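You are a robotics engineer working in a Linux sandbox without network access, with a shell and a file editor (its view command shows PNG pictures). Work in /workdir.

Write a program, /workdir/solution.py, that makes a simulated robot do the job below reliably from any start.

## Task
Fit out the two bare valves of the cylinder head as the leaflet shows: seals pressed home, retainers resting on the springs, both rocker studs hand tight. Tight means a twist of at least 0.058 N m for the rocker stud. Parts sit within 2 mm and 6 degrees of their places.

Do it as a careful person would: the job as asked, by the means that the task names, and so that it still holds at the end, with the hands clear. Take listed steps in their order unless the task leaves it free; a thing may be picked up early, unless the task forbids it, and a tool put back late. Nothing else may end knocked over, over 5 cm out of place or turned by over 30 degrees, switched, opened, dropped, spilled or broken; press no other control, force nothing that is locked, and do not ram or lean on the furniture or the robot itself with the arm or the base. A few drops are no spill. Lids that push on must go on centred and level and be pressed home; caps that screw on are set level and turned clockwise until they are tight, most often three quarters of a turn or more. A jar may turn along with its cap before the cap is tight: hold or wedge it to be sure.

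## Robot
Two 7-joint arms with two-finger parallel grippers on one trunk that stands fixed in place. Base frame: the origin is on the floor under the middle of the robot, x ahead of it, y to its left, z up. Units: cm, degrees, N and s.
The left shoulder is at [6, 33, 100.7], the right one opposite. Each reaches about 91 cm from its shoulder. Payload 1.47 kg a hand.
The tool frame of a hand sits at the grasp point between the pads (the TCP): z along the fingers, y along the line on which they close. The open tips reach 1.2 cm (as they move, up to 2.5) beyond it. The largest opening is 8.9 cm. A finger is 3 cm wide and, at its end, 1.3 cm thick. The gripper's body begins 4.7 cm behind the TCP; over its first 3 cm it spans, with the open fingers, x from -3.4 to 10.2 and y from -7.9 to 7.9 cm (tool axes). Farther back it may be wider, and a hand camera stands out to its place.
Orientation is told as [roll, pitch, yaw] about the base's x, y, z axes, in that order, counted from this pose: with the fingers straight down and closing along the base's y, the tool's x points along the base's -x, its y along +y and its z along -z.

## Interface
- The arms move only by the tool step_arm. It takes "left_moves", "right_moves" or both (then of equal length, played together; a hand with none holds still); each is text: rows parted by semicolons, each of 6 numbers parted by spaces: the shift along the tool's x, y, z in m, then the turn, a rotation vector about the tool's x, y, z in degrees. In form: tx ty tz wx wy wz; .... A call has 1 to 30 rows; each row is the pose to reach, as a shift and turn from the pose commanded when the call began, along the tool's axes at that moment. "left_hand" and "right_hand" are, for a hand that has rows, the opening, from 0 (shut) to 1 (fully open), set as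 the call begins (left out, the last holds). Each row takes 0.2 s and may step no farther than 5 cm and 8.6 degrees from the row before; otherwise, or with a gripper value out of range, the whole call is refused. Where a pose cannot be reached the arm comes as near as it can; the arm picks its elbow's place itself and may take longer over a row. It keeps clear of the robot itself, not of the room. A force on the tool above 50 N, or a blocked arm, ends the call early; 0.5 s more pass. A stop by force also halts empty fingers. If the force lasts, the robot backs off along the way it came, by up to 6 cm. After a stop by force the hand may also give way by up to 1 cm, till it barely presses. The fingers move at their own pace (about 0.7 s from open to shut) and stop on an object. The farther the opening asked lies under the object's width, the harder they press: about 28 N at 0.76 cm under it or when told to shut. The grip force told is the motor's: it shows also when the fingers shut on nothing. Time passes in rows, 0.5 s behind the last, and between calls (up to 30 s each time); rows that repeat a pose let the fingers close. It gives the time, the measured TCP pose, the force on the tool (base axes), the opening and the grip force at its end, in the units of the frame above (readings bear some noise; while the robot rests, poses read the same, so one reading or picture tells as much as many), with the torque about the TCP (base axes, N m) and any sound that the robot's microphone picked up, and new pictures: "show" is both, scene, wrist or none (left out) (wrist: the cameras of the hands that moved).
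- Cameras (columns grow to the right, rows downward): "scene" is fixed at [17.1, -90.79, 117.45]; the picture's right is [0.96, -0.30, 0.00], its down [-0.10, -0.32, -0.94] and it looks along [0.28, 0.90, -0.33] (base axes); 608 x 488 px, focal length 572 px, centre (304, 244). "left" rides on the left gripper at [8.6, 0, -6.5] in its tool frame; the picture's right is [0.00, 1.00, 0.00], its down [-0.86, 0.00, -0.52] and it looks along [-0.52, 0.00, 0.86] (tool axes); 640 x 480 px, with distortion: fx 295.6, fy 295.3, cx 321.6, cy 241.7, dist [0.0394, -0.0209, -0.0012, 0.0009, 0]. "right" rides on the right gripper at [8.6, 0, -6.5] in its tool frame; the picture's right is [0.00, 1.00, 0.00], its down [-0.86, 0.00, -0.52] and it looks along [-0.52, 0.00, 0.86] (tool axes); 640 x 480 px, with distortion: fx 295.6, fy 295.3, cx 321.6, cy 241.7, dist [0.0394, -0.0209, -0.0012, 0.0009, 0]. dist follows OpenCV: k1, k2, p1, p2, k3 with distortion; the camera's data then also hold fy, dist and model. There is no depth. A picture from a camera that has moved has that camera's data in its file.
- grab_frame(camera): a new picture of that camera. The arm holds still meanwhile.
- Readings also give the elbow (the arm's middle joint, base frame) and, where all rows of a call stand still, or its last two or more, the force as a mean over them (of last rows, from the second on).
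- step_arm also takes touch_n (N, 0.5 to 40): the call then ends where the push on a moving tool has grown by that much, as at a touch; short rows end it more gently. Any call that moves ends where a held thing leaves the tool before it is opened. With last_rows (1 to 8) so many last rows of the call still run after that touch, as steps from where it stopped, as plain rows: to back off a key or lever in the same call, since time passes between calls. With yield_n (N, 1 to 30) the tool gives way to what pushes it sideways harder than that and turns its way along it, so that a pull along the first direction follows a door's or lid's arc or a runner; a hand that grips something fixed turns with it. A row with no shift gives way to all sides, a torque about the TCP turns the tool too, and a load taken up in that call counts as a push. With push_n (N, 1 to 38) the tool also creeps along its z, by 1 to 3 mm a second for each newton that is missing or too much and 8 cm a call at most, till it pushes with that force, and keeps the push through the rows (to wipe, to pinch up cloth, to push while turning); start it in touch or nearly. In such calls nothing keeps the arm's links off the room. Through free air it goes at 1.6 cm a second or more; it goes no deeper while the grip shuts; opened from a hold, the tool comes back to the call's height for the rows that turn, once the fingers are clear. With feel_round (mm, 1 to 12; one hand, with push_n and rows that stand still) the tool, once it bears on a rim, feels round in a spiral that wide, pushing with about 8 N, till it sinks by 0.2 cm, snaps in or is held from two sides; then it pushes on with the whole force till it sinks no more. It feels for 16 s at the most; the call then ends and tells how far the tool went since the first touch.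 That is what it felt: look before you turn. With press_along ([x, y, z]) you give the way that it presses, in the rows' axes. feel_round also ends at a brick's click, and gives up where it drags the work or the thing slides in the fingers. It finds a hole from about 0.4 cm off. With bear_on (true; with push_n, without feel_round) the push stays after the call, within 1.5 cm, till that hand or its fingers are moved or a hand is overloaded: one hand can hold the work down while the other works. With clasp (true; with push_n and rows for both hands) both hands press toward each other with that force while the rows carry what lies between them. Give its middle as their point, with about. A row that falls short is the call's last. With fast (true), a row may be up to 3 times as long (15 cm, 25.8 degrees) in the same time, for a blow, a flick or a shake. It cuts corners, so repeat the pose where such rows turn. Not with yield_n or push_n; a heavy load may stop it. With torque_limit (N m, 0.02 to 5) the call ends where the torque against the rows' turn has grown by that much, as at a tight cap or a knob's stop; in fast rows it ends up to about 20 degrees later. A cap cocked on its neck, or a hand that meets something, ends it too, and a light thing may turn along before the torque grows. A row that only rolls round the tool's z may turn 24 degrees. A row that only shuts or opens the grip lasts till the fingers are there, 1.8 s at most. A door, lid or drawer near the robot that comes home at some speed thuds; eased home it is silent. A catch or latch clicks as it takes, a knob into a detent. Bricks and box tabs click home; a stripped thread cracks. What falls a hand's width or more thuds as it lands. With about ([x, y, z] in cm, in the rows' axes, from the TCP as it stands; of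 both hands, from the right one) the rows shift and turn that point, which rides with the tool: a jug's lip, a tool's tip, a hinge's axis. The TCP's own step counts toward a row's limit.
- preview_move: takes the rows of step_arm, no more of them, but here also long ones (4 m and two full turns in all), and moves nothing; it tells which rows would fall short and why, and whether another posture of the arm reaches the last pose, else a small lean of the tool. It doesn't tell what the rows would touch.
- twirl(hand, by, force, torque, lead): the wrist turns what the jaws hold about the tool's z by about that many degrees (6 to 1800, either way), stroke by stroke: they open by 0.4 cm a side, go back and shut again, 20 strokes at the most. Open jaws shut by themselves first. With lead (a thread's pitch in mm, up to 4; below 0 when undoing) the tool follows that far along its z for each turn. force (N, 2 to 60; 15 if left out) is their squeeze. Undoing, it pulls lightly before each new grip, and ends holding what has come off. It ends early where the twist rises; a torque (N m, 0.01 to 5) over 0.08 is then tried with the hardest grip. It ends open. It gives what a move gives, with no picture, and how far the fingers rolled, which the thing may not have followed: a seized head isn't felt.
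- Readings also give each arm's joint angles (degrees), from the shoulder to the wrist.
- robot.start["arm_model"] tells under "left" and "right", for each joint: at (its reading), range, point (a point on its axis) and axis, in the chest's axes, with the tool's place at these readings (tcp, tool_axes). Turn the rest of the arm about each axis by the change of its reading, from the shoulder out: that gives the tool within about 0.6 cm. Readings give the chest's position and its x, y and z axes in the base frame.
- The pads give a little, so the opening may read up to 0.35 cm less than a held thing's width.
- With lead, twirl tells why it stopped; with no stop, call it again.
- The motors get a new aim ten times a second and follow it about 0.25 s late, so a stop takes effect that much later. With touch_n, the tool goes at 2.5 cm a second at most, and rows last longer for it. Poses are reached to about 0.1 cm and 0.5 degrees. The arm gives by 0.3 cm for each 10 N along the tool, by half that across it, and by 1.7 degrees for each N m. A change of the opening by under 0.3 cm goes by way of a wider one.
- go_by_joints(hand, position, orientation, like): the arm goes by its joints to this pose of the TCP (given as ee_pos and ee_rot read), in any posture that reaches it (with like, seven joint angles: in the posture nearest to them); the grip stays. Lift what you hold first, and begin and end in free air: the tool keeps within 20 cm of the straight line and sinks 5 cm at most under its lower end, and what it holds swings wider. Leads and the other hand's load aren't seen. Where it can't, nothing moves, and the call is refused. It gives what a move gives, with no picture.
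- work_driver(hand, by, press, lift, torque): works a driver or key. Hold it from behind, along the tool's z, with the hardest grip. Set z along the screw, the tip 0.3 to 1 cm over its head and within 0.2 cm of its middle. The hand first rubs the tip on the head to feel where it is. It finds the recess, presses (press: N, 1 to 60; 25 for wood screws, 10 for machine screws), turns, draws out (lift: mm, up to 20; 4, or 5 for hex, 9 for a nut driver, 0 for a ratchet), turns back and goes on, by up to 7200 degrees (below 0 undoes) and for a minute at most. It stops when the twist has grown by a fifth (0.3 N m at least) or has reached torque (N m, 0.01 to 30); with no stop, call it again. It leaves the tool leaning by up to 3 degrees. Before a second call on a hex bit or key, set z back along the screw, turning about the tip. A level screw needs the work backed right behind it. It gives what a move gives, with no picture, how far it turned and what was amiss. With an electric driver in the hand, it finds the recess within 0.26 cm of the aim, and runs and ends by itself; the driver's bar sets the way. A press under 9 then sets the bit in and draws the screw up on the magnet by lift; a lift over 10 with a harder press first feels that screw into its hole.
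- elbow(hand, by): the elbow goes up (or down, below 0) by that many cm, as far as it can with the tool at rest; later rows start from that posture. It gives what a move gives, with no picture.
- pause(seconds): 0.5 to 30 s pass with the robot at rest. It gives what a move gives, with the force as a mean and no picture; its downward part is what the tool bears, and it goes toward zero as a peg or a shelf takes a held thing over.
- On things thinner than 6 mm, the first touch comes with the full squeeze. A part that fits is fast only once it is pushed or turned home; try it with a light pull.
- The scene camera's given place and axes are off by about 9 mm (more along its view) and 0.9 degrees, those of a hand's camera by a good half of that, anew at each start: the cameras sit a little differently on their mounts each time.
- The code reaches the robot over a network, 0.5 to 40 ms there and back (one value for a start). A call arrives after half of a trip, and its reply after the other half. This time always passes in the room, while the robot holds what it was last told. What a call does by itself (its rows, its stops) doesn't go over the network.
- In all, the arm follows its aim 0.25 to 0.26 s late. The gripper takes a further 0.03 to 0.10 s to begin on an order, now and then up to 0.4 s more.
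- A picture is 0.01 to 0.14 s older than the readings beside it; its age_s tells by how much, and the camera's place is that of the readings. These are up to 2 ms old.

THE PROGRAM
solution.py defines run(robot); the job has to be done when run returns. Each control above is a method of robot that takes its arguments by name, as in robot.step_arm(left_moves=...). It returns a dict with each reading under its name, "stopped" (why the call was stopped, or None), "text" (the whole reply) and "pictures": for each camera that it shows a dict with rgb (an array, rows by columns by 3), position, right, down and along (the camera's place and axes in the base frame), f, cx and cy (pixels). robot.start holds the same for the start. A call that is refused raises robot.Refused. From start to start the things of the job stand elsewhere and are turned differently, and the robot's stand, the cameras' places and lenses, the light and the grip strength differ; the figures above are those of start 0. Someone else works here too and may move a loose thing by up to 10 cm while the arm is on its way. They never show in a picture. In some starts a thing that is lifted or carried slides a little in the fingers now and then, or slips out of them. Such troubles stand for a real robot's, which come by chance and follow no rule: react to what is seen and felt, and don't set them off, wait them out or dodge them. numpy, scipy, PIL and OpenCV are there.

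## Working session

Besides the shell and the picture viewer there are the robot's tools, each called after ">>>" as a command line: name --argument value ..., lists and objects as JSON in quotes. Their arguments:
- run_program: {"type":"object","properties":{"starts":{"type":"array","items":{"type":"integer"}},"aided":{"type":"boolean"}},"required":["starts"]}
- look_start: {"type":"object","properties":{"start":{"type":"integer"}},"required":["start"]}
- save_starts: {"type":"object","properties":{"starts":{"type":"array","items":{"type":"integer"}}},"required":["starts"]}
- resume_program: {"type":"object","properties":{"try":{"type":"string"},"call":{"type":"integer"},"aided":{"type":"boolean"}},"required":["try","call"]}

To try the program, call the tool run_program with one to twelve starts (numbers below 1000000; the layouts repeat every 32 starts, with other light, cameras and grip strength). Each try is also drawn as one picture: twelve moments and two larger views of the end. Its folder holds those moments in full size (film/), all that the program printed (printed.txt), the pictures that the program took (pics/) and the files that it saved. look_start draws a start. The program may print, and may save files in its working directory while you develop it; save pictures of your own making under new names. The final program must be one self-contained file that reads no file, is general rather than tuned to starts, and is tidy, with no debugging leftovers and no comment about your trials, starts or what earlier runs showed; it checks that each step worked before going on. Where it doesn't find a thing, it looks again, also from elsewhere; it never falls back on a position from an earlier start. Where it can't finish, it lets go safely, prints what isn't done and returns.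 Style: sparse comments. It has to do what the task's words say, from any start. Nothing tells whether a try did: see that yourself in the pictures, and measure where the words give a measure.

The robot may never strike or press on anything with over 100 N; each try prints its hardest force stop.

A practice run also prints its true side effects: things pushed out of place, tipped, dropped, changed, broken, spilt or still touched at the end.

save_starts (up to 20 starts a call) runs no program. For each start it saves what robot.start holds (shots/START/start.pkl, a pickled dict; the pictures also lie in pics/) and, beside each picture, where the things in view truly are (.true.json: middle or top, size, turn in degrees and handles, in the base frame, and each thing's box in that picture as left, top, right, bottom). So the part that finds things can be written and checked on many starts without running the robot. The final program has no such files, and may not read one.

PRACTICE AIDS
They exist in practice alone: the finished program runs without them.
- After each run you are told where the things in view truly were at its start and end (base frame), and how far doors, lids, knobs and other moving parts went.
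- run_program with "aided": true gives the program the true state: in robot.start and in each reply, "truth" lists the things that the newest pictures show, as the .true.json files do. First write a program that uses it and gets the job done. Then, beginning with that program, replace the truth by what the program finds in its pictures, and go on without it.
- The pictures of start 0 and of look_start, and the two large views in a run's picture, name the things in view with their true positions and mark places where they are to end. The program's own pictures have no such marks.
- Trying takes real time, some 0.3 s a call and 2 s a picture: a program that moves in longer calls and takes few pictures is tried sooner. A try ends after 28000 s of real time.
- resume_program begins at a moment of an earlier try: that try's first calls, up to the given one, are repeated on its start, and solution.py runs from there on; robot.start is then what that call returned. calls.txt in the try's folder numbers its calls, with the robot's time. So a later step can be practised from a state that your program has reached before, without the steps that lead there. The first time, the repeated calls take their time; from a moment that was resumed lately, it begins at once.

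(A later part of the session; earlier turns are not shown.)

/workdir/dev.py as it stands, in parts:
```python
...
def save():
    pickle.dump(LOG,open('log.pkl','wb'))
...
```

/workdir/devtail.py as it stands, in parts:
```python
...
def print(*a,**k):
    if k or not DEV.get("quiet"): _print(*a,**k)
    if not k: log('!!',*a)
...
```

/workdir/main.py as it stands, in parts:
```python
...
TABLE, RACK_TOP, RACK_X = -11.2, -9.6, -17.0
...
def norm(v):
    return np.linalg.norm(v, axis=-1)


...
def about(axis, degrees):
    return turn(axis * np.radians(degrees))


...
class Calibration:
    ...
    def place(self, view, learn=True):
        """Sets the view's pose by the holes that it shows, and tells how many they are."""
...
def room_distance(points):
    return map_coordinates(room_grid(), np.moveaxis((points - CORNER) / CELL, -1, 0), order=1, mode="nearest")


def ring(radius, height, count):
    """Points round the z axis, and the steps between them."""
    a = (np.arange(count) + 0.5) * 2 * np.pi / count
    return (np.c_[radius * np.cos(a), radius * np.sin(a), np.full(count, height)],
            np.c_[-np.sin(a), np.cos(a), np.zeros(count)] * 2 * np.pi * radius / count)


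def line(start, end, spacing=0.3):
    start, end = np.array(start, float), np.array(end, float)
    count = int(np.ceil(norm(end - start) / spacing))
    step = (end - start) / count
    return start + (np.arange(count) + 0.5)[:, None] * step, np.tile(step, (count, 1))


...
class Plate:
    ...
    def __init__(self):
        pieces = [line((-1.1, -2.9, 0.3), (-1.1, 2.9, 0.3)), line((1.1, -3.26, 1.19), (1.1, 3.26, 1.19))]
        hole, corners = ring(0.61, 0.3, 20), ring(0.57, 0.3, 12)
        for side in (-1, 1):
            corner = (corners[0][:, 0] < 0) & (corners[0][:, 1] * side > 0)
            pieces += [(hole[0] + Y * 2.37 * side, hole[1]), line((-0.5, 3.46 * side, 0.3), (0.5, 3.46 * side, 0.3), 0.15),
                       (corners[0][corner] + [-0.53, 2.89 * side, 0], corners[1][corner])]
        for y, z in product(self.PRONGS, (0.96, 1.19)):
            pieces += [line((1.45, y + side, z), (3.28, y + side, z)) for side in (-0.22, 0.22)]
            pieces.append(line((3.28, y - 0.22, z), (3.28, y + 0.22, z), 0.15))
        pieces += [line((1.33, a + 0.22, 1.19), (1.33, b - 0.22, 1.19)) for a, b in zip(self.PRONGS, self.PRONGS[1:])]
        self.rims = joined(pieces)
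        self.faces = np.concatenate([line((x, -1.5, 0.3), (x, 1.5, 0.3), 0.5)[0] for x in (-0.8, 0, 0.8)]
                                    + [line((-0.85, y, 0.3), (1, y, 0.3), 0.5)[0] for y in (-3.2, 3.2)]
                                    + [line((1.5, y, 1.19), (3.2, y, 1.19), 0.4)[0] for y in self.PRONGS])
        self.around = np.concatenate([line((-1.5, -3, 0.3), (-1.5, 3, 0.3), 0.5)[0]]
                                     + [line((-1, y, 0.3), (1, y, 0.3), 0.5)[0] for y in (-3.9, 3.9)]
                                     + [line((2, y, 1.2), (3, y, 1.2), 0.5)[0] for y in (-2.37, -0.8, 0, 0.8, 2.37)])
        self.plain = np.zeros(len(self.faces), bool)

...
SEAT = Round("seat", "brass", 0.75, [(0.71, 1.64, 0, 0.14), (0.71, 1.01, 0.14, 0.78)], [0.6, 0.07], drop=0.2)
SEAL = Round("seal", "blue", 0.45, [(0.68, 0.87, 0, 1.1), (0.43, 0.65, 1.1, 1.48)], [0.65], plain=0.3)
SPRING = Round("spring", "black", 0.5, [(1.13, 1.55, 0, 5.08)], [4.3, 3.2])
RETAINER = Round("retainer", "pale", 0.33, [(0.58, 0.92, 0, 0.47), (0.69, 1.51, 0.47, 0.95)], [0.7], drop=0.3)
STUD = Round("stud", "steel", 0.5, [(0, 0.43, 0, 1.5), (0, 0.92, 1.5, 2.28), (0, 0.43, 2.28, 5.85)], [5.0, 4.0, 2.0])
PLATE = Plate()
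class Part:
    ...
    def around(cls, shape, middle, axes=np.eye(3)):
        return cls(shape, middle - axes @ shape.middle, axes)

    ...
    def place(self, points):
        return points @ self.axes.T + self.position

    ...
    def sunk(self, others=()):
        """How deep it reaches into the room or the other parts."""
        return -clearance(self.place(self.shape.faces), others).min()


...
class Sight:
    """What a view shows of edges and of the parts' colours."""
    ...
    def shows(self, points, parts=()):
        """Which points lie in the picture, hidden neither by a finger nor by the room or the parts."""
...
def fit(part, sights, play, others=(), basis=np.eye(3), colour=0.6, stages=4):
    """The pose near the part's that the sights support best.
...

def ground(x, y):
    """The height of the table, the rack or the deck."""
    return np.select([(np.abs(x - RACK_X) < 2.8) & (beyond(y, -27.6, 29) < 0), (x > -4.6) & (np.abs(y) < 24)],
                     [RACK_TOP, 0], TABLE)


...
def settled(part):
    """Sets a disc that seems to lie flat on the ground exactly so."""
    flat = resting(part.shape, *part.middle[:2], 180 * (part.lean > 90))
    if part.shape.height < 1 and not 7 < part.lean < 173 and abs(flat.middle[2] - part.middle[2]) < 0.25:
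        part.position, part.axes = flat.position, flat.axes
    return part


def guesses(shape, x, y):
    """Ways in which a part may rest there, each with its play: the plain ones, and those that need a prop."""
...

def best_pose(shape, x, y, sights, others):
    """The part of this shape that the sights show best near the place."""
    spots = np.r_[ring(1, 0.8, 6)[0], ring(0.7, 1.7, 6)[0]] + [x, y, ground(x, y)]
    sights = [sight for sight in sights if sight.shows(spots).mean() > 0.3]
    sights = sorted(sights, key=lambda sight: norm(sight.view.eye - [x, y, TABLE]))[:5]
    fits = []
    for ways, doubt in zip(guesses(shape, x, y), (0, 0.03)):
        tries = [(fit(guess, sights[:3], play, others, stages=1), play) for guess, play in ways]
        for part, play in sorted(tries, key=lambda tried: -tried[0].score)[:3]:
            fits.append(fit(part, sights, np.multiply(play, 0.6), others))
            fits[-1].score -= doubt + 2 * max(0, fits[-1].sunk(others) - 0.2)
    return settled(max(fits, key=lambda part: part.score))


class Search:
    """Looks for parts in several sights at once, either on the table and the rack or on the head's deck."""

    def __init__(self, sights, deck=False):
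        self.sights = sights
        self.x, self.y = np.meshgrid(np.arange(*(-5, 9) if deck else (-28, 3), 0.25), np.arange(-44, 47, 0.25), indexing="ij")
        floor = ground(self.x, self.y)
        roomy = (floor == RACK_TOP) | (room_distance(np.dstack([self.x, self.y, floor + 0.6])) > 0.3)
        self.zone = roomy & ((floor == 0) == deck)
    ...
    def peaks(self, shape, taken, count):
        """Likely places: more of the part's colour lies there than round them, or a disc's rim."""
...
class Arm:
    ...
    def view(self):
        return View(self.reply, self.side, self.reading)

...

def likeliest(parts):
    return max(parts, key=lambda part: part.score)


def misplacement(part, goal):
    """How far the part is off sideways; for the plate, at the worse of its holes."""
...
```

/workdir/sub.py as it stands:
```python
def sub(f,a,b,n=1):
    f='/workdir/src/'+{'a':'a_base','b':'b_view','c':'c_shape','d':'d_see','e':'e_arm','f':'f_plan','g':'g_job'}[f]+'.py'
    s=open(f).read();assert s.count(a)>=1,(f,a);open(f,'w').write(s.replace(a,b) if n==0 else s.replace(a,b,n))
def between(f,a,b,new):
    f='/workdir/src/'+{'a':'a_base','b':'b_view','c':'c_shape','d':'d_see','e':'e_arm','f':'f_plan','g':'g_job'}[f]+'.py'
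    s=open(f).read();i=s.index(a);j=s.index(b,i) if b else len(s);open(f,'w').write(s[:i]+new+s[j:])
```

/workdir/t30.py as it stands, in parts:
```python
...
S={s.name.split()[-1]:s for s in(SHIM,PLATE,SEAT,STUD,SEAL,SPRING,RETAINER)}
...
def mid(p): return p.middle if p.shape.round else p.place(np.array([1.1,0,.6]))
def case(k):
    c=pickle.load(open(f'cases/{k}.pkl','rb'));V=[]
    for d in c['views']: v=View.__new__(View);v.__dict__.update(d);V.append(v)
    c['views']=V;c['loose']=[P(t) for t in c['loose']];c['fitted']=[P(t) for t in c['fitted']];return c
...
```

View /workdir/v/c.png

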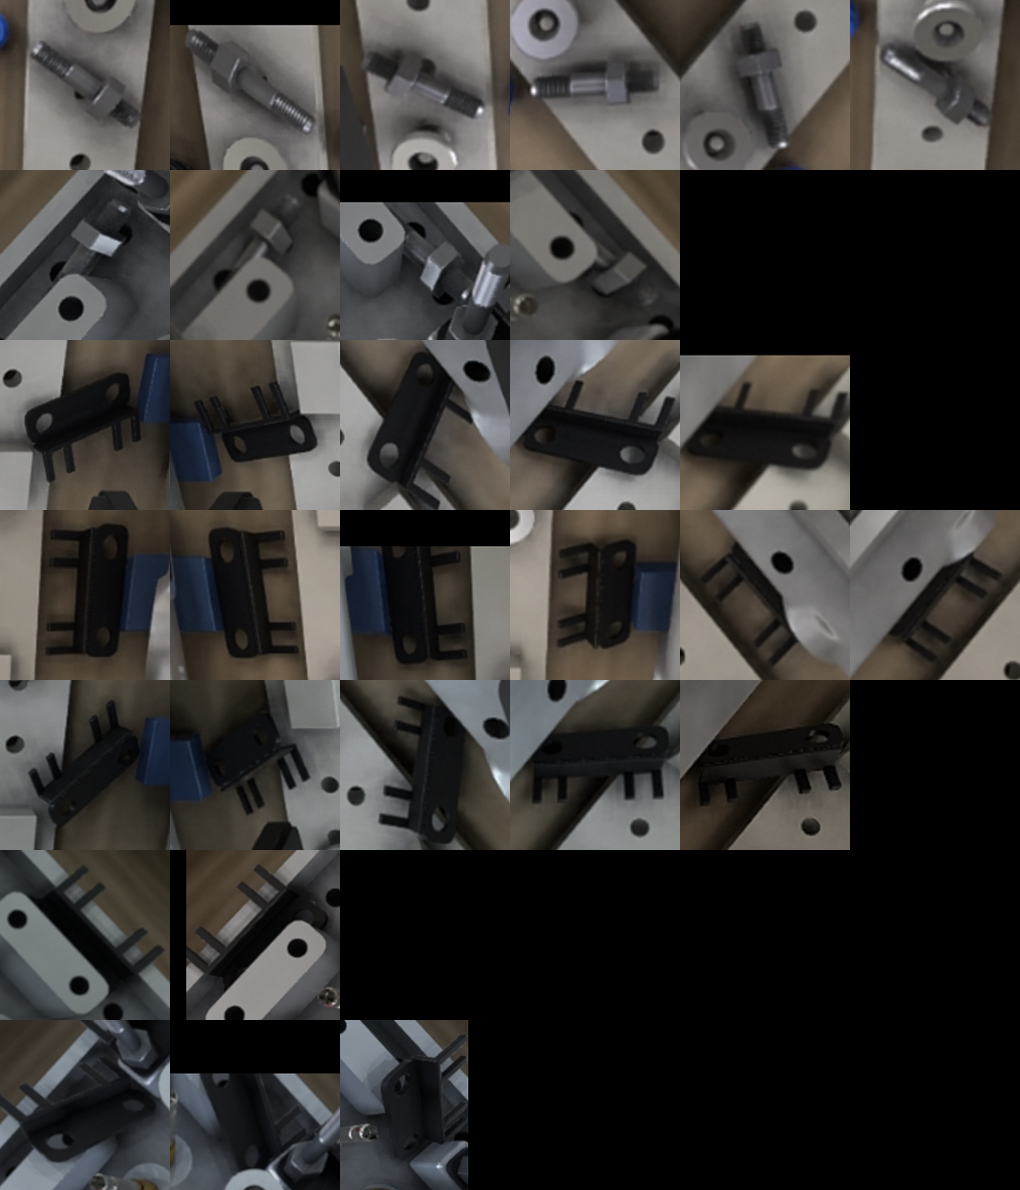

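```bash
cd /workdir && cat > t33.py <<'E'
from t31 import *
for k,sh,deck in (('196_355',STUD,0),('202_78',PLATE,0),('214_71',PLATE,0),('212_95',PLATE,0),('193_400',SEAL,1),('220_65',PLATE,1),('196_66',PLATE,1),('210_688',SPRING,1)):
    c=case(k);sights=[Sight(v) for v in c['views']];t0=time.time();s=Search(sights,deck)
    taken=[p for p in c['loose']+c['fitted'] if p.shape is not sh or p in c['fitted']]
    print(k,[np.round(t[1],1) for t in c['truth'] if S[t[0]] is sh],'%.1fs'%(time.time()-t0))
    for x,y in s.peaks(sh,taken,6):
        t0=time.time();p=best_pose(sh,x,y,sights,taken);print('   ',x,y,np.round(mid(p),1),'l%d s%.2f e%.2f sunk%.2f %.1fs'%(p.lean,p.score,p.edge_score,p.sunk(taken),time.time()-t0))
E
python3 t33.py
```

```text
196_355 [array([-17.2, -13.2,  -8.8]), array([4.6, 8. , 5.1])] 0.6s
    -16.5 15.5 [-17.1  15.2  -6.7] l0 s0.23 e0.06 sunk0.10 1.6s
    -16.75 20.0 [-17.5  20.   -6.7] l0 s0.22 e0.04 sunk0.13 1.5s
    -16.75 24.75 [-17.2  24.4  -6.7] l0 s0.14 e0.02 sunk0.01 1.4s
    -15.0 -23.0 [-15.  -24.1  -8.8] l95 s0.27 e0.14 sunk0.23 1.4s
    -15.25 -14.75 [-15.  -14.3  -8.7] l96 s0.21 e0.13 sunk-0.06 1.8s
    -8.75 -9.25 [-9.5 -9.3 -8.3] l0 s-0.64 e0.08 sunk0.56 1.4s
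202_78 [array([-12.5, -20. ,  -9.6])] 0.7s
    -12.5 -19.5 [-12.5 -20.4 -10.4] l1 s-1.05 e0.28 sunk1.08 1.0s
    -28.0 0.75 [-30.1   2.2 -10.5] l1 s0.22 e0.08 sunk-0.32 1.2s
    -28.0 -5.0 [-30.1  -5.2 -10.6] l1 s0.23 e0.08 sunk-0.28 1.2s
    -8.75 -2.5 [-10.4  -1.6 -10.6] l0 s0.14 e0.09 sunk0.09 0.9s
    -16.5 -22.0 [-13.7 -21.2  -7.9] l1 s0.29 e0.06 sunk-0.25 1.0s
    -16.5 24.75 [-16.9  22.6  -7.9] l0 s0.17 e0.13 sunk-0.27 1.2s
214_71 [array([-12.8, -18.5,  -9.6])] 0.7s
    -12.5 -19.25 [-12.4 -18.7 -10.5] l3 s0.22 e0.22 sunk0.41 1.1s
    -28.0 -2.0 [-30.1  -2.4 -10.6] l0 s0.20 e0.05 sunk-0.28 1.2s
    -15.0 -23.25 [-15.2 -22.6  -7.9] l0 s0.22 e0.12 sunk-0.75 1.0s
    -28.0 4.0 [-30.1   5.3 -10.6] l0 s0.23 e0.05 sunk-0.24 1.4s
    -16.75 24.75 [-16.9  23.4  -7.9] l0 s0.18 e0.09 sunk-0.11 1.4s
    -17.25 -19.0 [-17.  -20.5  -7.8] l0 s0.16 e0.05 sunk-0.57 1.3s
212_95 [array([-11.3, -18. , -10.7])] 1.2s
    -10.75 -17.75 [-11.2 -18.  -10.8] l1 s1.01 e0.48 sunk-0.05 1.9s
    -28.0 30.0 [-30.1  29.5 -10.6] l0 s0.30 e0.15 sunk-0.30 0.5s
    -28.0 4.75 [-30.    6.6 -10.6] l0 s0.33 e0.15 sunk-0.31 1.3s
    -28.0 9.5 [-30.    8.4 -10.6] l0 s0.32 e0.15 sunk-0.25 1.3s
    -28.0 -34.75 [-30.  -34.6 -10.5] l0 s0.25 e0.12 sunk-0.38 0.9s
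    -19.0 -9.25 [-17.7  -9.8  -7.8] l0 s0.12 e0.08 sunk-0.53 1.3s
193_400 [array([-0.5, 10.9,  0.7]), array([-23.7, -19.8, -10.5])] 0.3s
    -0.25 11.0 [-0.5 10.9  0.7] l179 s0.86 e0.55 sunk0.02 1.1s
    -1.5 9.5 [-0.5 10.9  0.7] l179 s1.00 e0.56 sunk0.07 1.6s
220_65 [array([5.1, 1.2, 2.4])] 0.3s
    4.5 0.25 [5.  0.2 0.6] l0 s0.38 e0.08 sunk0.02 0.9s
    -2.0 22.25 [-1.2 23.1  0.6] l1 s0.25 e0.24 sunk0.37 0.5s
    5.25 22.5 [ 6.6 23.8  0.7] l1 s0.00 e0.05 sunk0.48 0.3s
    -2.0 -11.25 [ -2.2 -10.9   0.7] l0 s-1.71 e0.18 sunk1.24 0.5s
    2.5 11.25 [4.  9.9 0.6] l1 s0.20 e0.17 sunk-0.01 0.9s
    -2.5 -16.25 [ -0.7 -15.9   0.5] l0 s-2.05 e0.18 sunk1.37 0.4s
196_66 [array([8. , 4.6, 0.7])] 0.2s
    -1.75 22.25 [-1.1 22.7  0.7] l2 s0.14 e0.22 sunk0.48 0.5s
    5.25 22.5 [ 6.5 24.5  0.6] l1 s0.00 e0.10 sunk0.42 0.3s
    7.0 1.5 [7.8 2.3 0.7] l0 s-0.18 e0.04 sunk0.39 0.8s
    -2.0 -11.5 [ -1.9 -12.6   0.5] l0 s-1.19 e0.08 sunk0.92 0.7s
    8.0 6.25 [8.  4.5 0.7] l1 s0.95 e0.63 sunk-0.20 0.7s
    -1.5 0.75 [-0.5  1.3  0.7] l0 s0.17 e0.12 sunk-0.35 1.1s
210_688 [array([0. , 8.1, 2.8]), array([ 24.9, -21.7, -82.6])] 0.3s
    -1.25 22.5 [-1.5 22.4  1.5] l90 s0.42 e0.12 sunk0.13 0.2s
    6.0 -5.5 [ 5.9 -5.8  1.5] l89 s-0.48 e0.25 sunk0.73 0.7s
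    1.5 10.25 [0.9 9.9 1.5] l90 s-1.59 e0.17 sunk1.08 0.6s
    7.0 5.75 [7.2 6.2 1.6] l90 s0.86 e0.38 sunk0.17 0.9s
    4.75 22.75 [ 4.8 22.8  1.5] l90 s0.00 e0.00 sunk0.11 0.1s
    6.5 11.0 [ 6.  11.1  1.5] l90 s-0.92 e0.10 sunk0.84 0.9s
```

```bash
cd /workdir && python3 - <<'E'
from sub import *
between('d',"def best_pose(","class Search:",'''def tumbles(part):
    """Ways in which a part that looks much like this one may lean on something, either side up."""
    shape, lifts = part.shape, np.arange(-1.5, 3, 0.15)
    flips = [np.eye(3), about(X, 180)][:1 + (shape in (PLATE, SEAT, RETAINER))]
    for flip, lean, heading in product(flips, (22, 42), range(0, 360, 60)):
        guess = Part.around(shape, part.middle, about(about(Z, heading) @ Y, lean) @ part.axes @ flip)
        free = room_distance(guess.place(shape.faces) + lifts[:, None, None] * Z).min(1) > -0.15
        if free.any():
            yield Part(shape, guess.position + lifts[free.argmax()] * Z, guess.axes), (0.5, 0.5, 0.3, 11, 11, 11)


def best_pose(shape, x, y, sights, others):
    """The part of this shape that the sights show best near the place."""
    spots = np.r_[ring(1, 0.8, 6)[0], ring(0.7, 1.7, 6)[0]] + [x, y, ground(x, y)]
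    sights = [sight for sight in sights if sight.shows(spots).mean() > 0.3]
    sights = sorted(sights, key=lambda sight: norm(sight.view.eye - [x, y, TABLE]))[:5]

    def rated(part, doubt):
        # An upright seat also shows nearly all the edges of an overturned one.
        part.score -= doubt + 0.18 * (shape is SEAT and part.lean > 90)
        return part

    def best(ways, doubt):
        tries = [(rated(fit(guess, sights[:3], play, others, stages=1), 0), play) for guess, play in ways]
        return [fit(part, sights, np.multiply(play, 0.6), others) for part, play in sorted(tries, key=lambda tried: -tried[0].score)[:3]]

    plain, propped = guesses(shape, x, y)
    fits = [rated(part, doubt) for ways, doubt in ((plain, 0), (propped, 0.03)) for part in best(ways, doubt)]
    first = likeliest(fits)
    if first.edge_score < 0.52 and first.score > 0.55 * shape.sure:
        fits += [rated(part, 0.08) for part in best(tumbles(first), 0)]
    for part in fits:
        part.score -= 2 * max(0, part.sunk(others) - 0.2)
    return settled(likeliest(fits))


''')
sub('g','''def likeliest(parts):
    return max(parts, key=lambda part: part.score)


''','')
sub('d','def ground(x, y):','''def likeliest(parts):
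    return max(parts, key=lambda part: part.score)


def ground(x, y):''')
sub('c','''        self.faces = np.concatenate([line((x, -1.5, 0.3)''','''        self.faces = np.concatenate([line((x, -1.5, 0.3)''')
E
cat > t34.py <<'E'
from t31 import *
c=case('196_355');sights=[Sight(v) for v in c['views']];s=Search(sights)
im=np.concatenate([np.concatenate([m[k] for m in s.layers]) for k in('steel','pale')])
Image.fromarray(np.uint8(255*im)).resize((364*3,124*12)).resize((364*2,124*8)).save('v/c.png')
taken=[p for p in c['loose']+c['fitted'] if p.shape is not STUD]
print(list(s.peaks(STUD,taken,20)));print([(p.shape.name,np.round(p.middle,1)) for p in taken])
p=best_pose(STUD,-17.2,-13.2,sights,taken);print(p.middle,p.score,p.edge_score)
E
python3 t34.py
```

```text
[(np.float64(-16.5), np.float64(15.5)), (np.float64(-16.75), np.float64(20.0)), (np.float64(-16.75), np.float64(24.75)), (np.float64(-15.0), np.float64(-23.0)), (np.float64(-15.25), np.float64(-14.75)), (np.float64(-8.75), np.float64(-9.25)), (np.float64(-16.25), np.float64(-1.25)), (np.float64(-16.5), np.float64(3.75)), (np.float64(-16.0), np.float64(-4.75)), (np.float64(-18.25), np.float64(-12.0)), (np.float64(-15.25), np.float64(-25.0)), (np.float64(-28.0), np.float64(1.5)), (np.float64(2.75), np.float64(-31.25)), (np.float64(-17.25), np.float64(-13.75)), (np.float64(-28.0), np.float64(-17.25)), (np.float64(-28.0), np.float64(-38.0)), (np.float64(-28.0), np.float64(-19.25)), (np.float64(-28.0), np.float64(25.75)), (np.float64(-28.0), np.float64(3.5)), (np.float64(-17.25), np.float64(-25.75))]
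[('seal', array([-21.7, -10.8, -10.5])), ('seal', array([-23. ,  16.9, -10.4])), ('seat', array([-11.9,  17.4, -10.8])), ('spring', array([-26.3,   8.7,  -8.7])), ('spring', array([-11.4,  -8.7,  -8.7])), ('retainer', array([-17.3,  -2.9,  -9.1])), ('retainer', array([-17. ,  -9.4,  -8.4])), ('shim', array([0. , 8. , 0.1])), ('guide plate', array([5. , 5.6, 2.5])), ('seat', array([0. , 8. , 0.5]))]
[-17.12890645 -13.21832901  -8.76152882] 0.3942656516363605 0.34715277324878496
```

View /workdir/v/c.png

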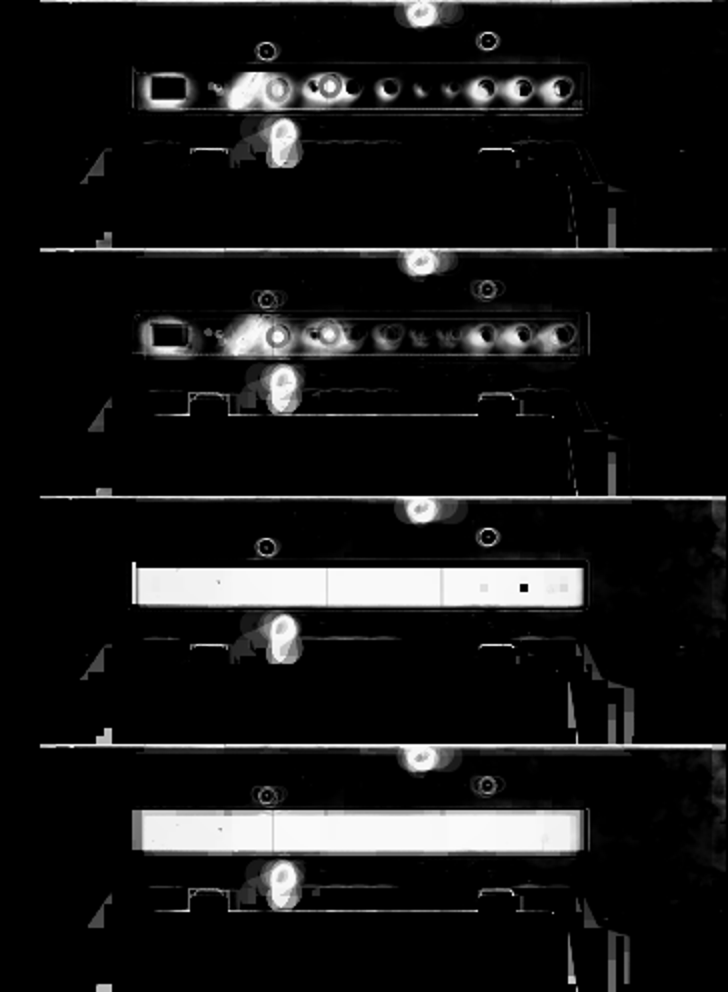

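```bash
cd /workdir && cat > gs.py <<'E'
import glob,re,sys,collections
C=collections.defaultdict(lambda:[0,0,0,0])
for f in sorted(sum([glob.glob('runs/'+a+'/dev.txt') for a in sys.argv[1:]],[])):
    key=None;L=open(f).read().splitlines()
    for i,l in enumerate(L):
        m=re.search(r'plan == (\D+) \[.*\] \w+ b(-?\d+) e(\S+)/(\S+) c\S+\((\S+?),',l)
        if m: key=(m[1],abs(int(m[2])),m[3],abs(float(m[4])),float(m[5]))
        if key and ' grip ' in l and 'fish' not in l:
            C[key][0]+=1
            nxt=' '.join(L[i+1:i+3])
            if 'missed' in nxt: C[key][1]+=1
            rest=[]
            for r in L[i+1:]:
                if 'plan ==' in r or 'survey' in r: break
                rest.append(r)
            rest=' '.join(rest)
            if 'slipped' in rest and 'DROP' not in rest: C[key][2]+=1
            if 'SLID' in rest: C[key][3]+=1
for k,v in sorted(C.items()):
    if k[3]>0.9 or v[1] or k[4]>2.5: print(*k,'n%d miss%d slip%d slid%d'%tuple(v))
print(sum(v[0] for v in C.values()),sum(v[2] for v in C.values()))
E
python3 gs.py '02[2-8]*' '030*'
```

```text
guide plate 0 0.5 1.5 0.0 n1 miss0 slip0 slid0
guide plate 6 0.5 1.1 0.3 n4 miss0 slip0 slid1
guide plate 6 0.6 1.6 0.1 n15 miss0 slip1 slid1
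guide plate 12 0.7 2.1 0.4 n4 miss0 slip0 slid1
guide plate 18 0.9 2.6 0.7 n7 miss1 slip1 slid1
guide plate 18 1.2 2.0 5.3 n1 miss0 slip0 slid0
guide plate 25 1.0 2.6 0.8 n1 miss0 slip0 slid0
guide plate 32 1.2 2.6 0.9 n3 miss0 slip0 slid0
guide plate 38 1.0 2.2 0.8 n1 miss0 slip0 slid1
retainer 6 0.4 0.0 0.1 n13 miss1 slip0 slid2
retainer 12 0.4 0.1 0.2 n9 miss1 slip1 slid0
retainer 25 0.8 0.1 7.0 n1 miss1 slip0 slid0
retainer 135 -0.1 1.1 3.9 n2 miss0 slip0 slid0
retainer 135 -0.2 0.6 8.3 n2 miss0 slip1 slid0
retainer 142 -0.0 1.2 3.6 n3 miss1 slip2 slid0
seal 0 0.1 1.0 1.0 n5 miss0 slip0 slid0
seal 0 0.4 1.4 1.8 n1 miss0 slip0 slid0
seal 12 0.4 1.1 1.1 n6 miss0 slip0 slid1
seal 18 0.5 0.5 3.0 n1 miss0 slip0 slid1
seal 25 0.8 1.0 2.0 n4 miss0 slip0 slid3
seal 32 0.9 0.2 8.0 n3 miss2 slip1 slid0
seal 32 0.9 0.4 3.5 n3 miss0 slip0 slid1
seal 32 0.9 1.0 2.0 n1 miss0 slip0 slid0
seal 38 0.0 0.8 3.9 n1 miss0 slip0 slid1
seal 45 0.2 0.2 2.7 n2 miss0 slip0 slid0
seal 58 0.6 0.0 4.2 n1 miss0 slip0 slid0
seal 75 -0.2 0.5 9.0 n1 miss0 slip1 slid0
seal 75 -0.7 0.2 5.0 n1 miss1 slip0 slid0
seal 75 -0.8 0.1 2.8 n1 miss0 slip0 slid1
seal 90 0.2 0.0 3.8 n3 miss3 slip0 slid0
seal 90 0.7 1.4 3.7 n1 miss0 slip0 slid0
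seal 105 0.6 0.1 4.8 n1 miss1 slip0 slid0
seal 105 0.7 0.2 1.8 n1 miss1 slip0 slid0
seal 114 1.2 0.1 0.9 n1 miss1 slip0 slid0
seat 0 0.3 1.0 1.5 n4 miss0 slip0 slid0
seat 0 0.3 1.4 1.7 n1 miss0 slip0 slid0
seat 6 -0.1 0.0 2.0 n2 miss1 slip0 slid0
seat 6 0.4 0.0 3.0 n1 miss0 slip0 slid0
seat 12 0.6 1.4 2.3 n5 miss1 slip0 slid0
seat 18 0.7 1.4 2.9 n3 miss0 slip0 slid0
seat 38 1.2 0.8 5.6 n1 miss0 slip1 slid0
seat 52 1.5 1.1 4.3 n1 miss0 slip0 slid0
seat 135 -0.3 1.0 3.4 n1 miss0 slip0 slid0
seat 135 -0.7 1.2 4.3 n1 miss0 slip0 slid0
seat 135 -0.8 1.1 5.2 n1 miss1 slip0 slid0
seat 135 -0.9 1.0 6.8 n1 miss0 slip0 slid0
seat 142 -0.2 1.1 1.4 n1 miss0 slip0 slid0
seat 142 -0.2 1.1 3.3 n6 miss5 slip0 slid0
seat 142 -0.4 1.4 3.4 n1 miss0 slip0 slid0
seat 142 -0.5 1.2 2.5 n2 miss1 slip0 slid1
seat 142 -0.6 1.2 5.1 n1 miss1 slip0 slid0
seat 180 0.7 0.5 1.3 n3 miss3 slip0 slid0
shim 0 -0.4 1.4 0.5 n1 miss0 slip0 slid0
spring 0 3.4 0.0 0.0 n41 miss1 slip4 slid2
spring 12 3.4 0.2 0.2 n9 miss1 slip0 slid0
spring 90 2.5 0.5 3.2 n2 miss2 slip0 slid0
stud 0 4.5 0.0 0.0 n28 miss1 slip5 slid0
stud 0 4.5 1.0 0.4 n1 miss0 slip0 slid0
stud 32 4.4 0.8 2.9 n2 miss0 slip0 slid0
stud 58 4.1 0.5 4.8 n1 miss0 slip0 slid0
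stud 90 2.9 1.0 3.7 n1 miss0 slip0 slid0
489 28
```

```bash
cd /workdir; ls; wc -l src/*.py; cat build.py; cat sub.py
```

```text
__pycache__
an1.py
bak
build.py
cache.py
cams3.pkl
cases
data.py
dev.py
devtail.py
dim.py
dv.sh
e1.py
ed.py
fa.py
fk.py
g2.py
geo.py
gs.py
hx.py
hx2.py
j7.py
j8.py
lay.py
lg.py
main.py
mk30.py
mont.py
o1.txt
o2.txt
ov.py
p1.py
p2.py
pdim.py
pics
rect.py
runs
sfm.py
shots
show.py
showv.py
sl.py
sm.sh
solution.py
src
start0
sub.py
t1.py
t10.py
t11.py
t12.py
t13.py
t14.py
t15.py
t16.py
t2.py
t20.py
t21.py
t22.py
t23.py
t24.py
t25.py
t26.py
t27.py
t28.py
t3.py
t30.py
t31.py
t32.py
t33.py
t34.py
t4.py
t5.py
t6.py
t7.py
t8.py
t9.py
ty.py
ty2.py
v
wrap.py
x1.py
x2.py
x3.py
x4.py
x5.py
x6.py
   86 src/a_base.py
  176 src/b_view.py
  215 src/c_shape.py
  284 src/d_see.py
  218 src/e_arm.py
  231 src/f_plan.py
  558 src/g_job.py
 1768 total
import glob,sys
def source(upto='z',dev=True):
    s=''.join(open(f).read() for f in sorted(glob.glob('/workdir/src/*.py')) if f.split('/')[-1][0]<=upto).rstrip()+'\n'
    if not dev: s=''.join(l for l in s.splitlines(True) if '#DEV' not in l)
    return s
def load(upto='z'):
    open('/workdir/main.py','w').write(source(upto)+'\ndef log(*a): print(*a)\ndef record(*a): pass\n')
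    import main
    return main
if __name__=='__main__':
    if sys.argv[1:2]==['final']: open('/workdir/solution.py','w').write(source(dev=False))
    else:
        extra=''.join(open(f).read() for f in sys.argv[1:])
        open('/workdir/solution.py','w').write("import os\nos.environ['OMP_NUM_THREADS']=os.environ['OPENBLAS_NUM_THREADS']='1'\n"+source()+open('/workdir/devtail.py').read()+extra)
def sub(f,a,b,n=1):
    f='/workdir/src/'+{'a':'a_base','b':'b_view','c':'c_shape','d':'d_see','e':'e_arm','f':'f_plan','g':'g_job'}[f]+'.py'
    s=open(f).read();assert s.count(a)>=1,(f,a);open(f,'w').write(s.replace(a,b) if n==0 else s.replace(a,b,n))
def between(f,a,b,new):
    f='/workdir/src/'+{'a':'a_base','b':'b_view','c':'c_shape','d':'d_see','e':'e_arm','f':'f_plan','g':'g_job'}[f]+'.py'
    s=open(f).read();i=s.index(a);j=s.index(b,i) if b else len(s);open(f,'w').write(s[:i]+new+s[j:])
```

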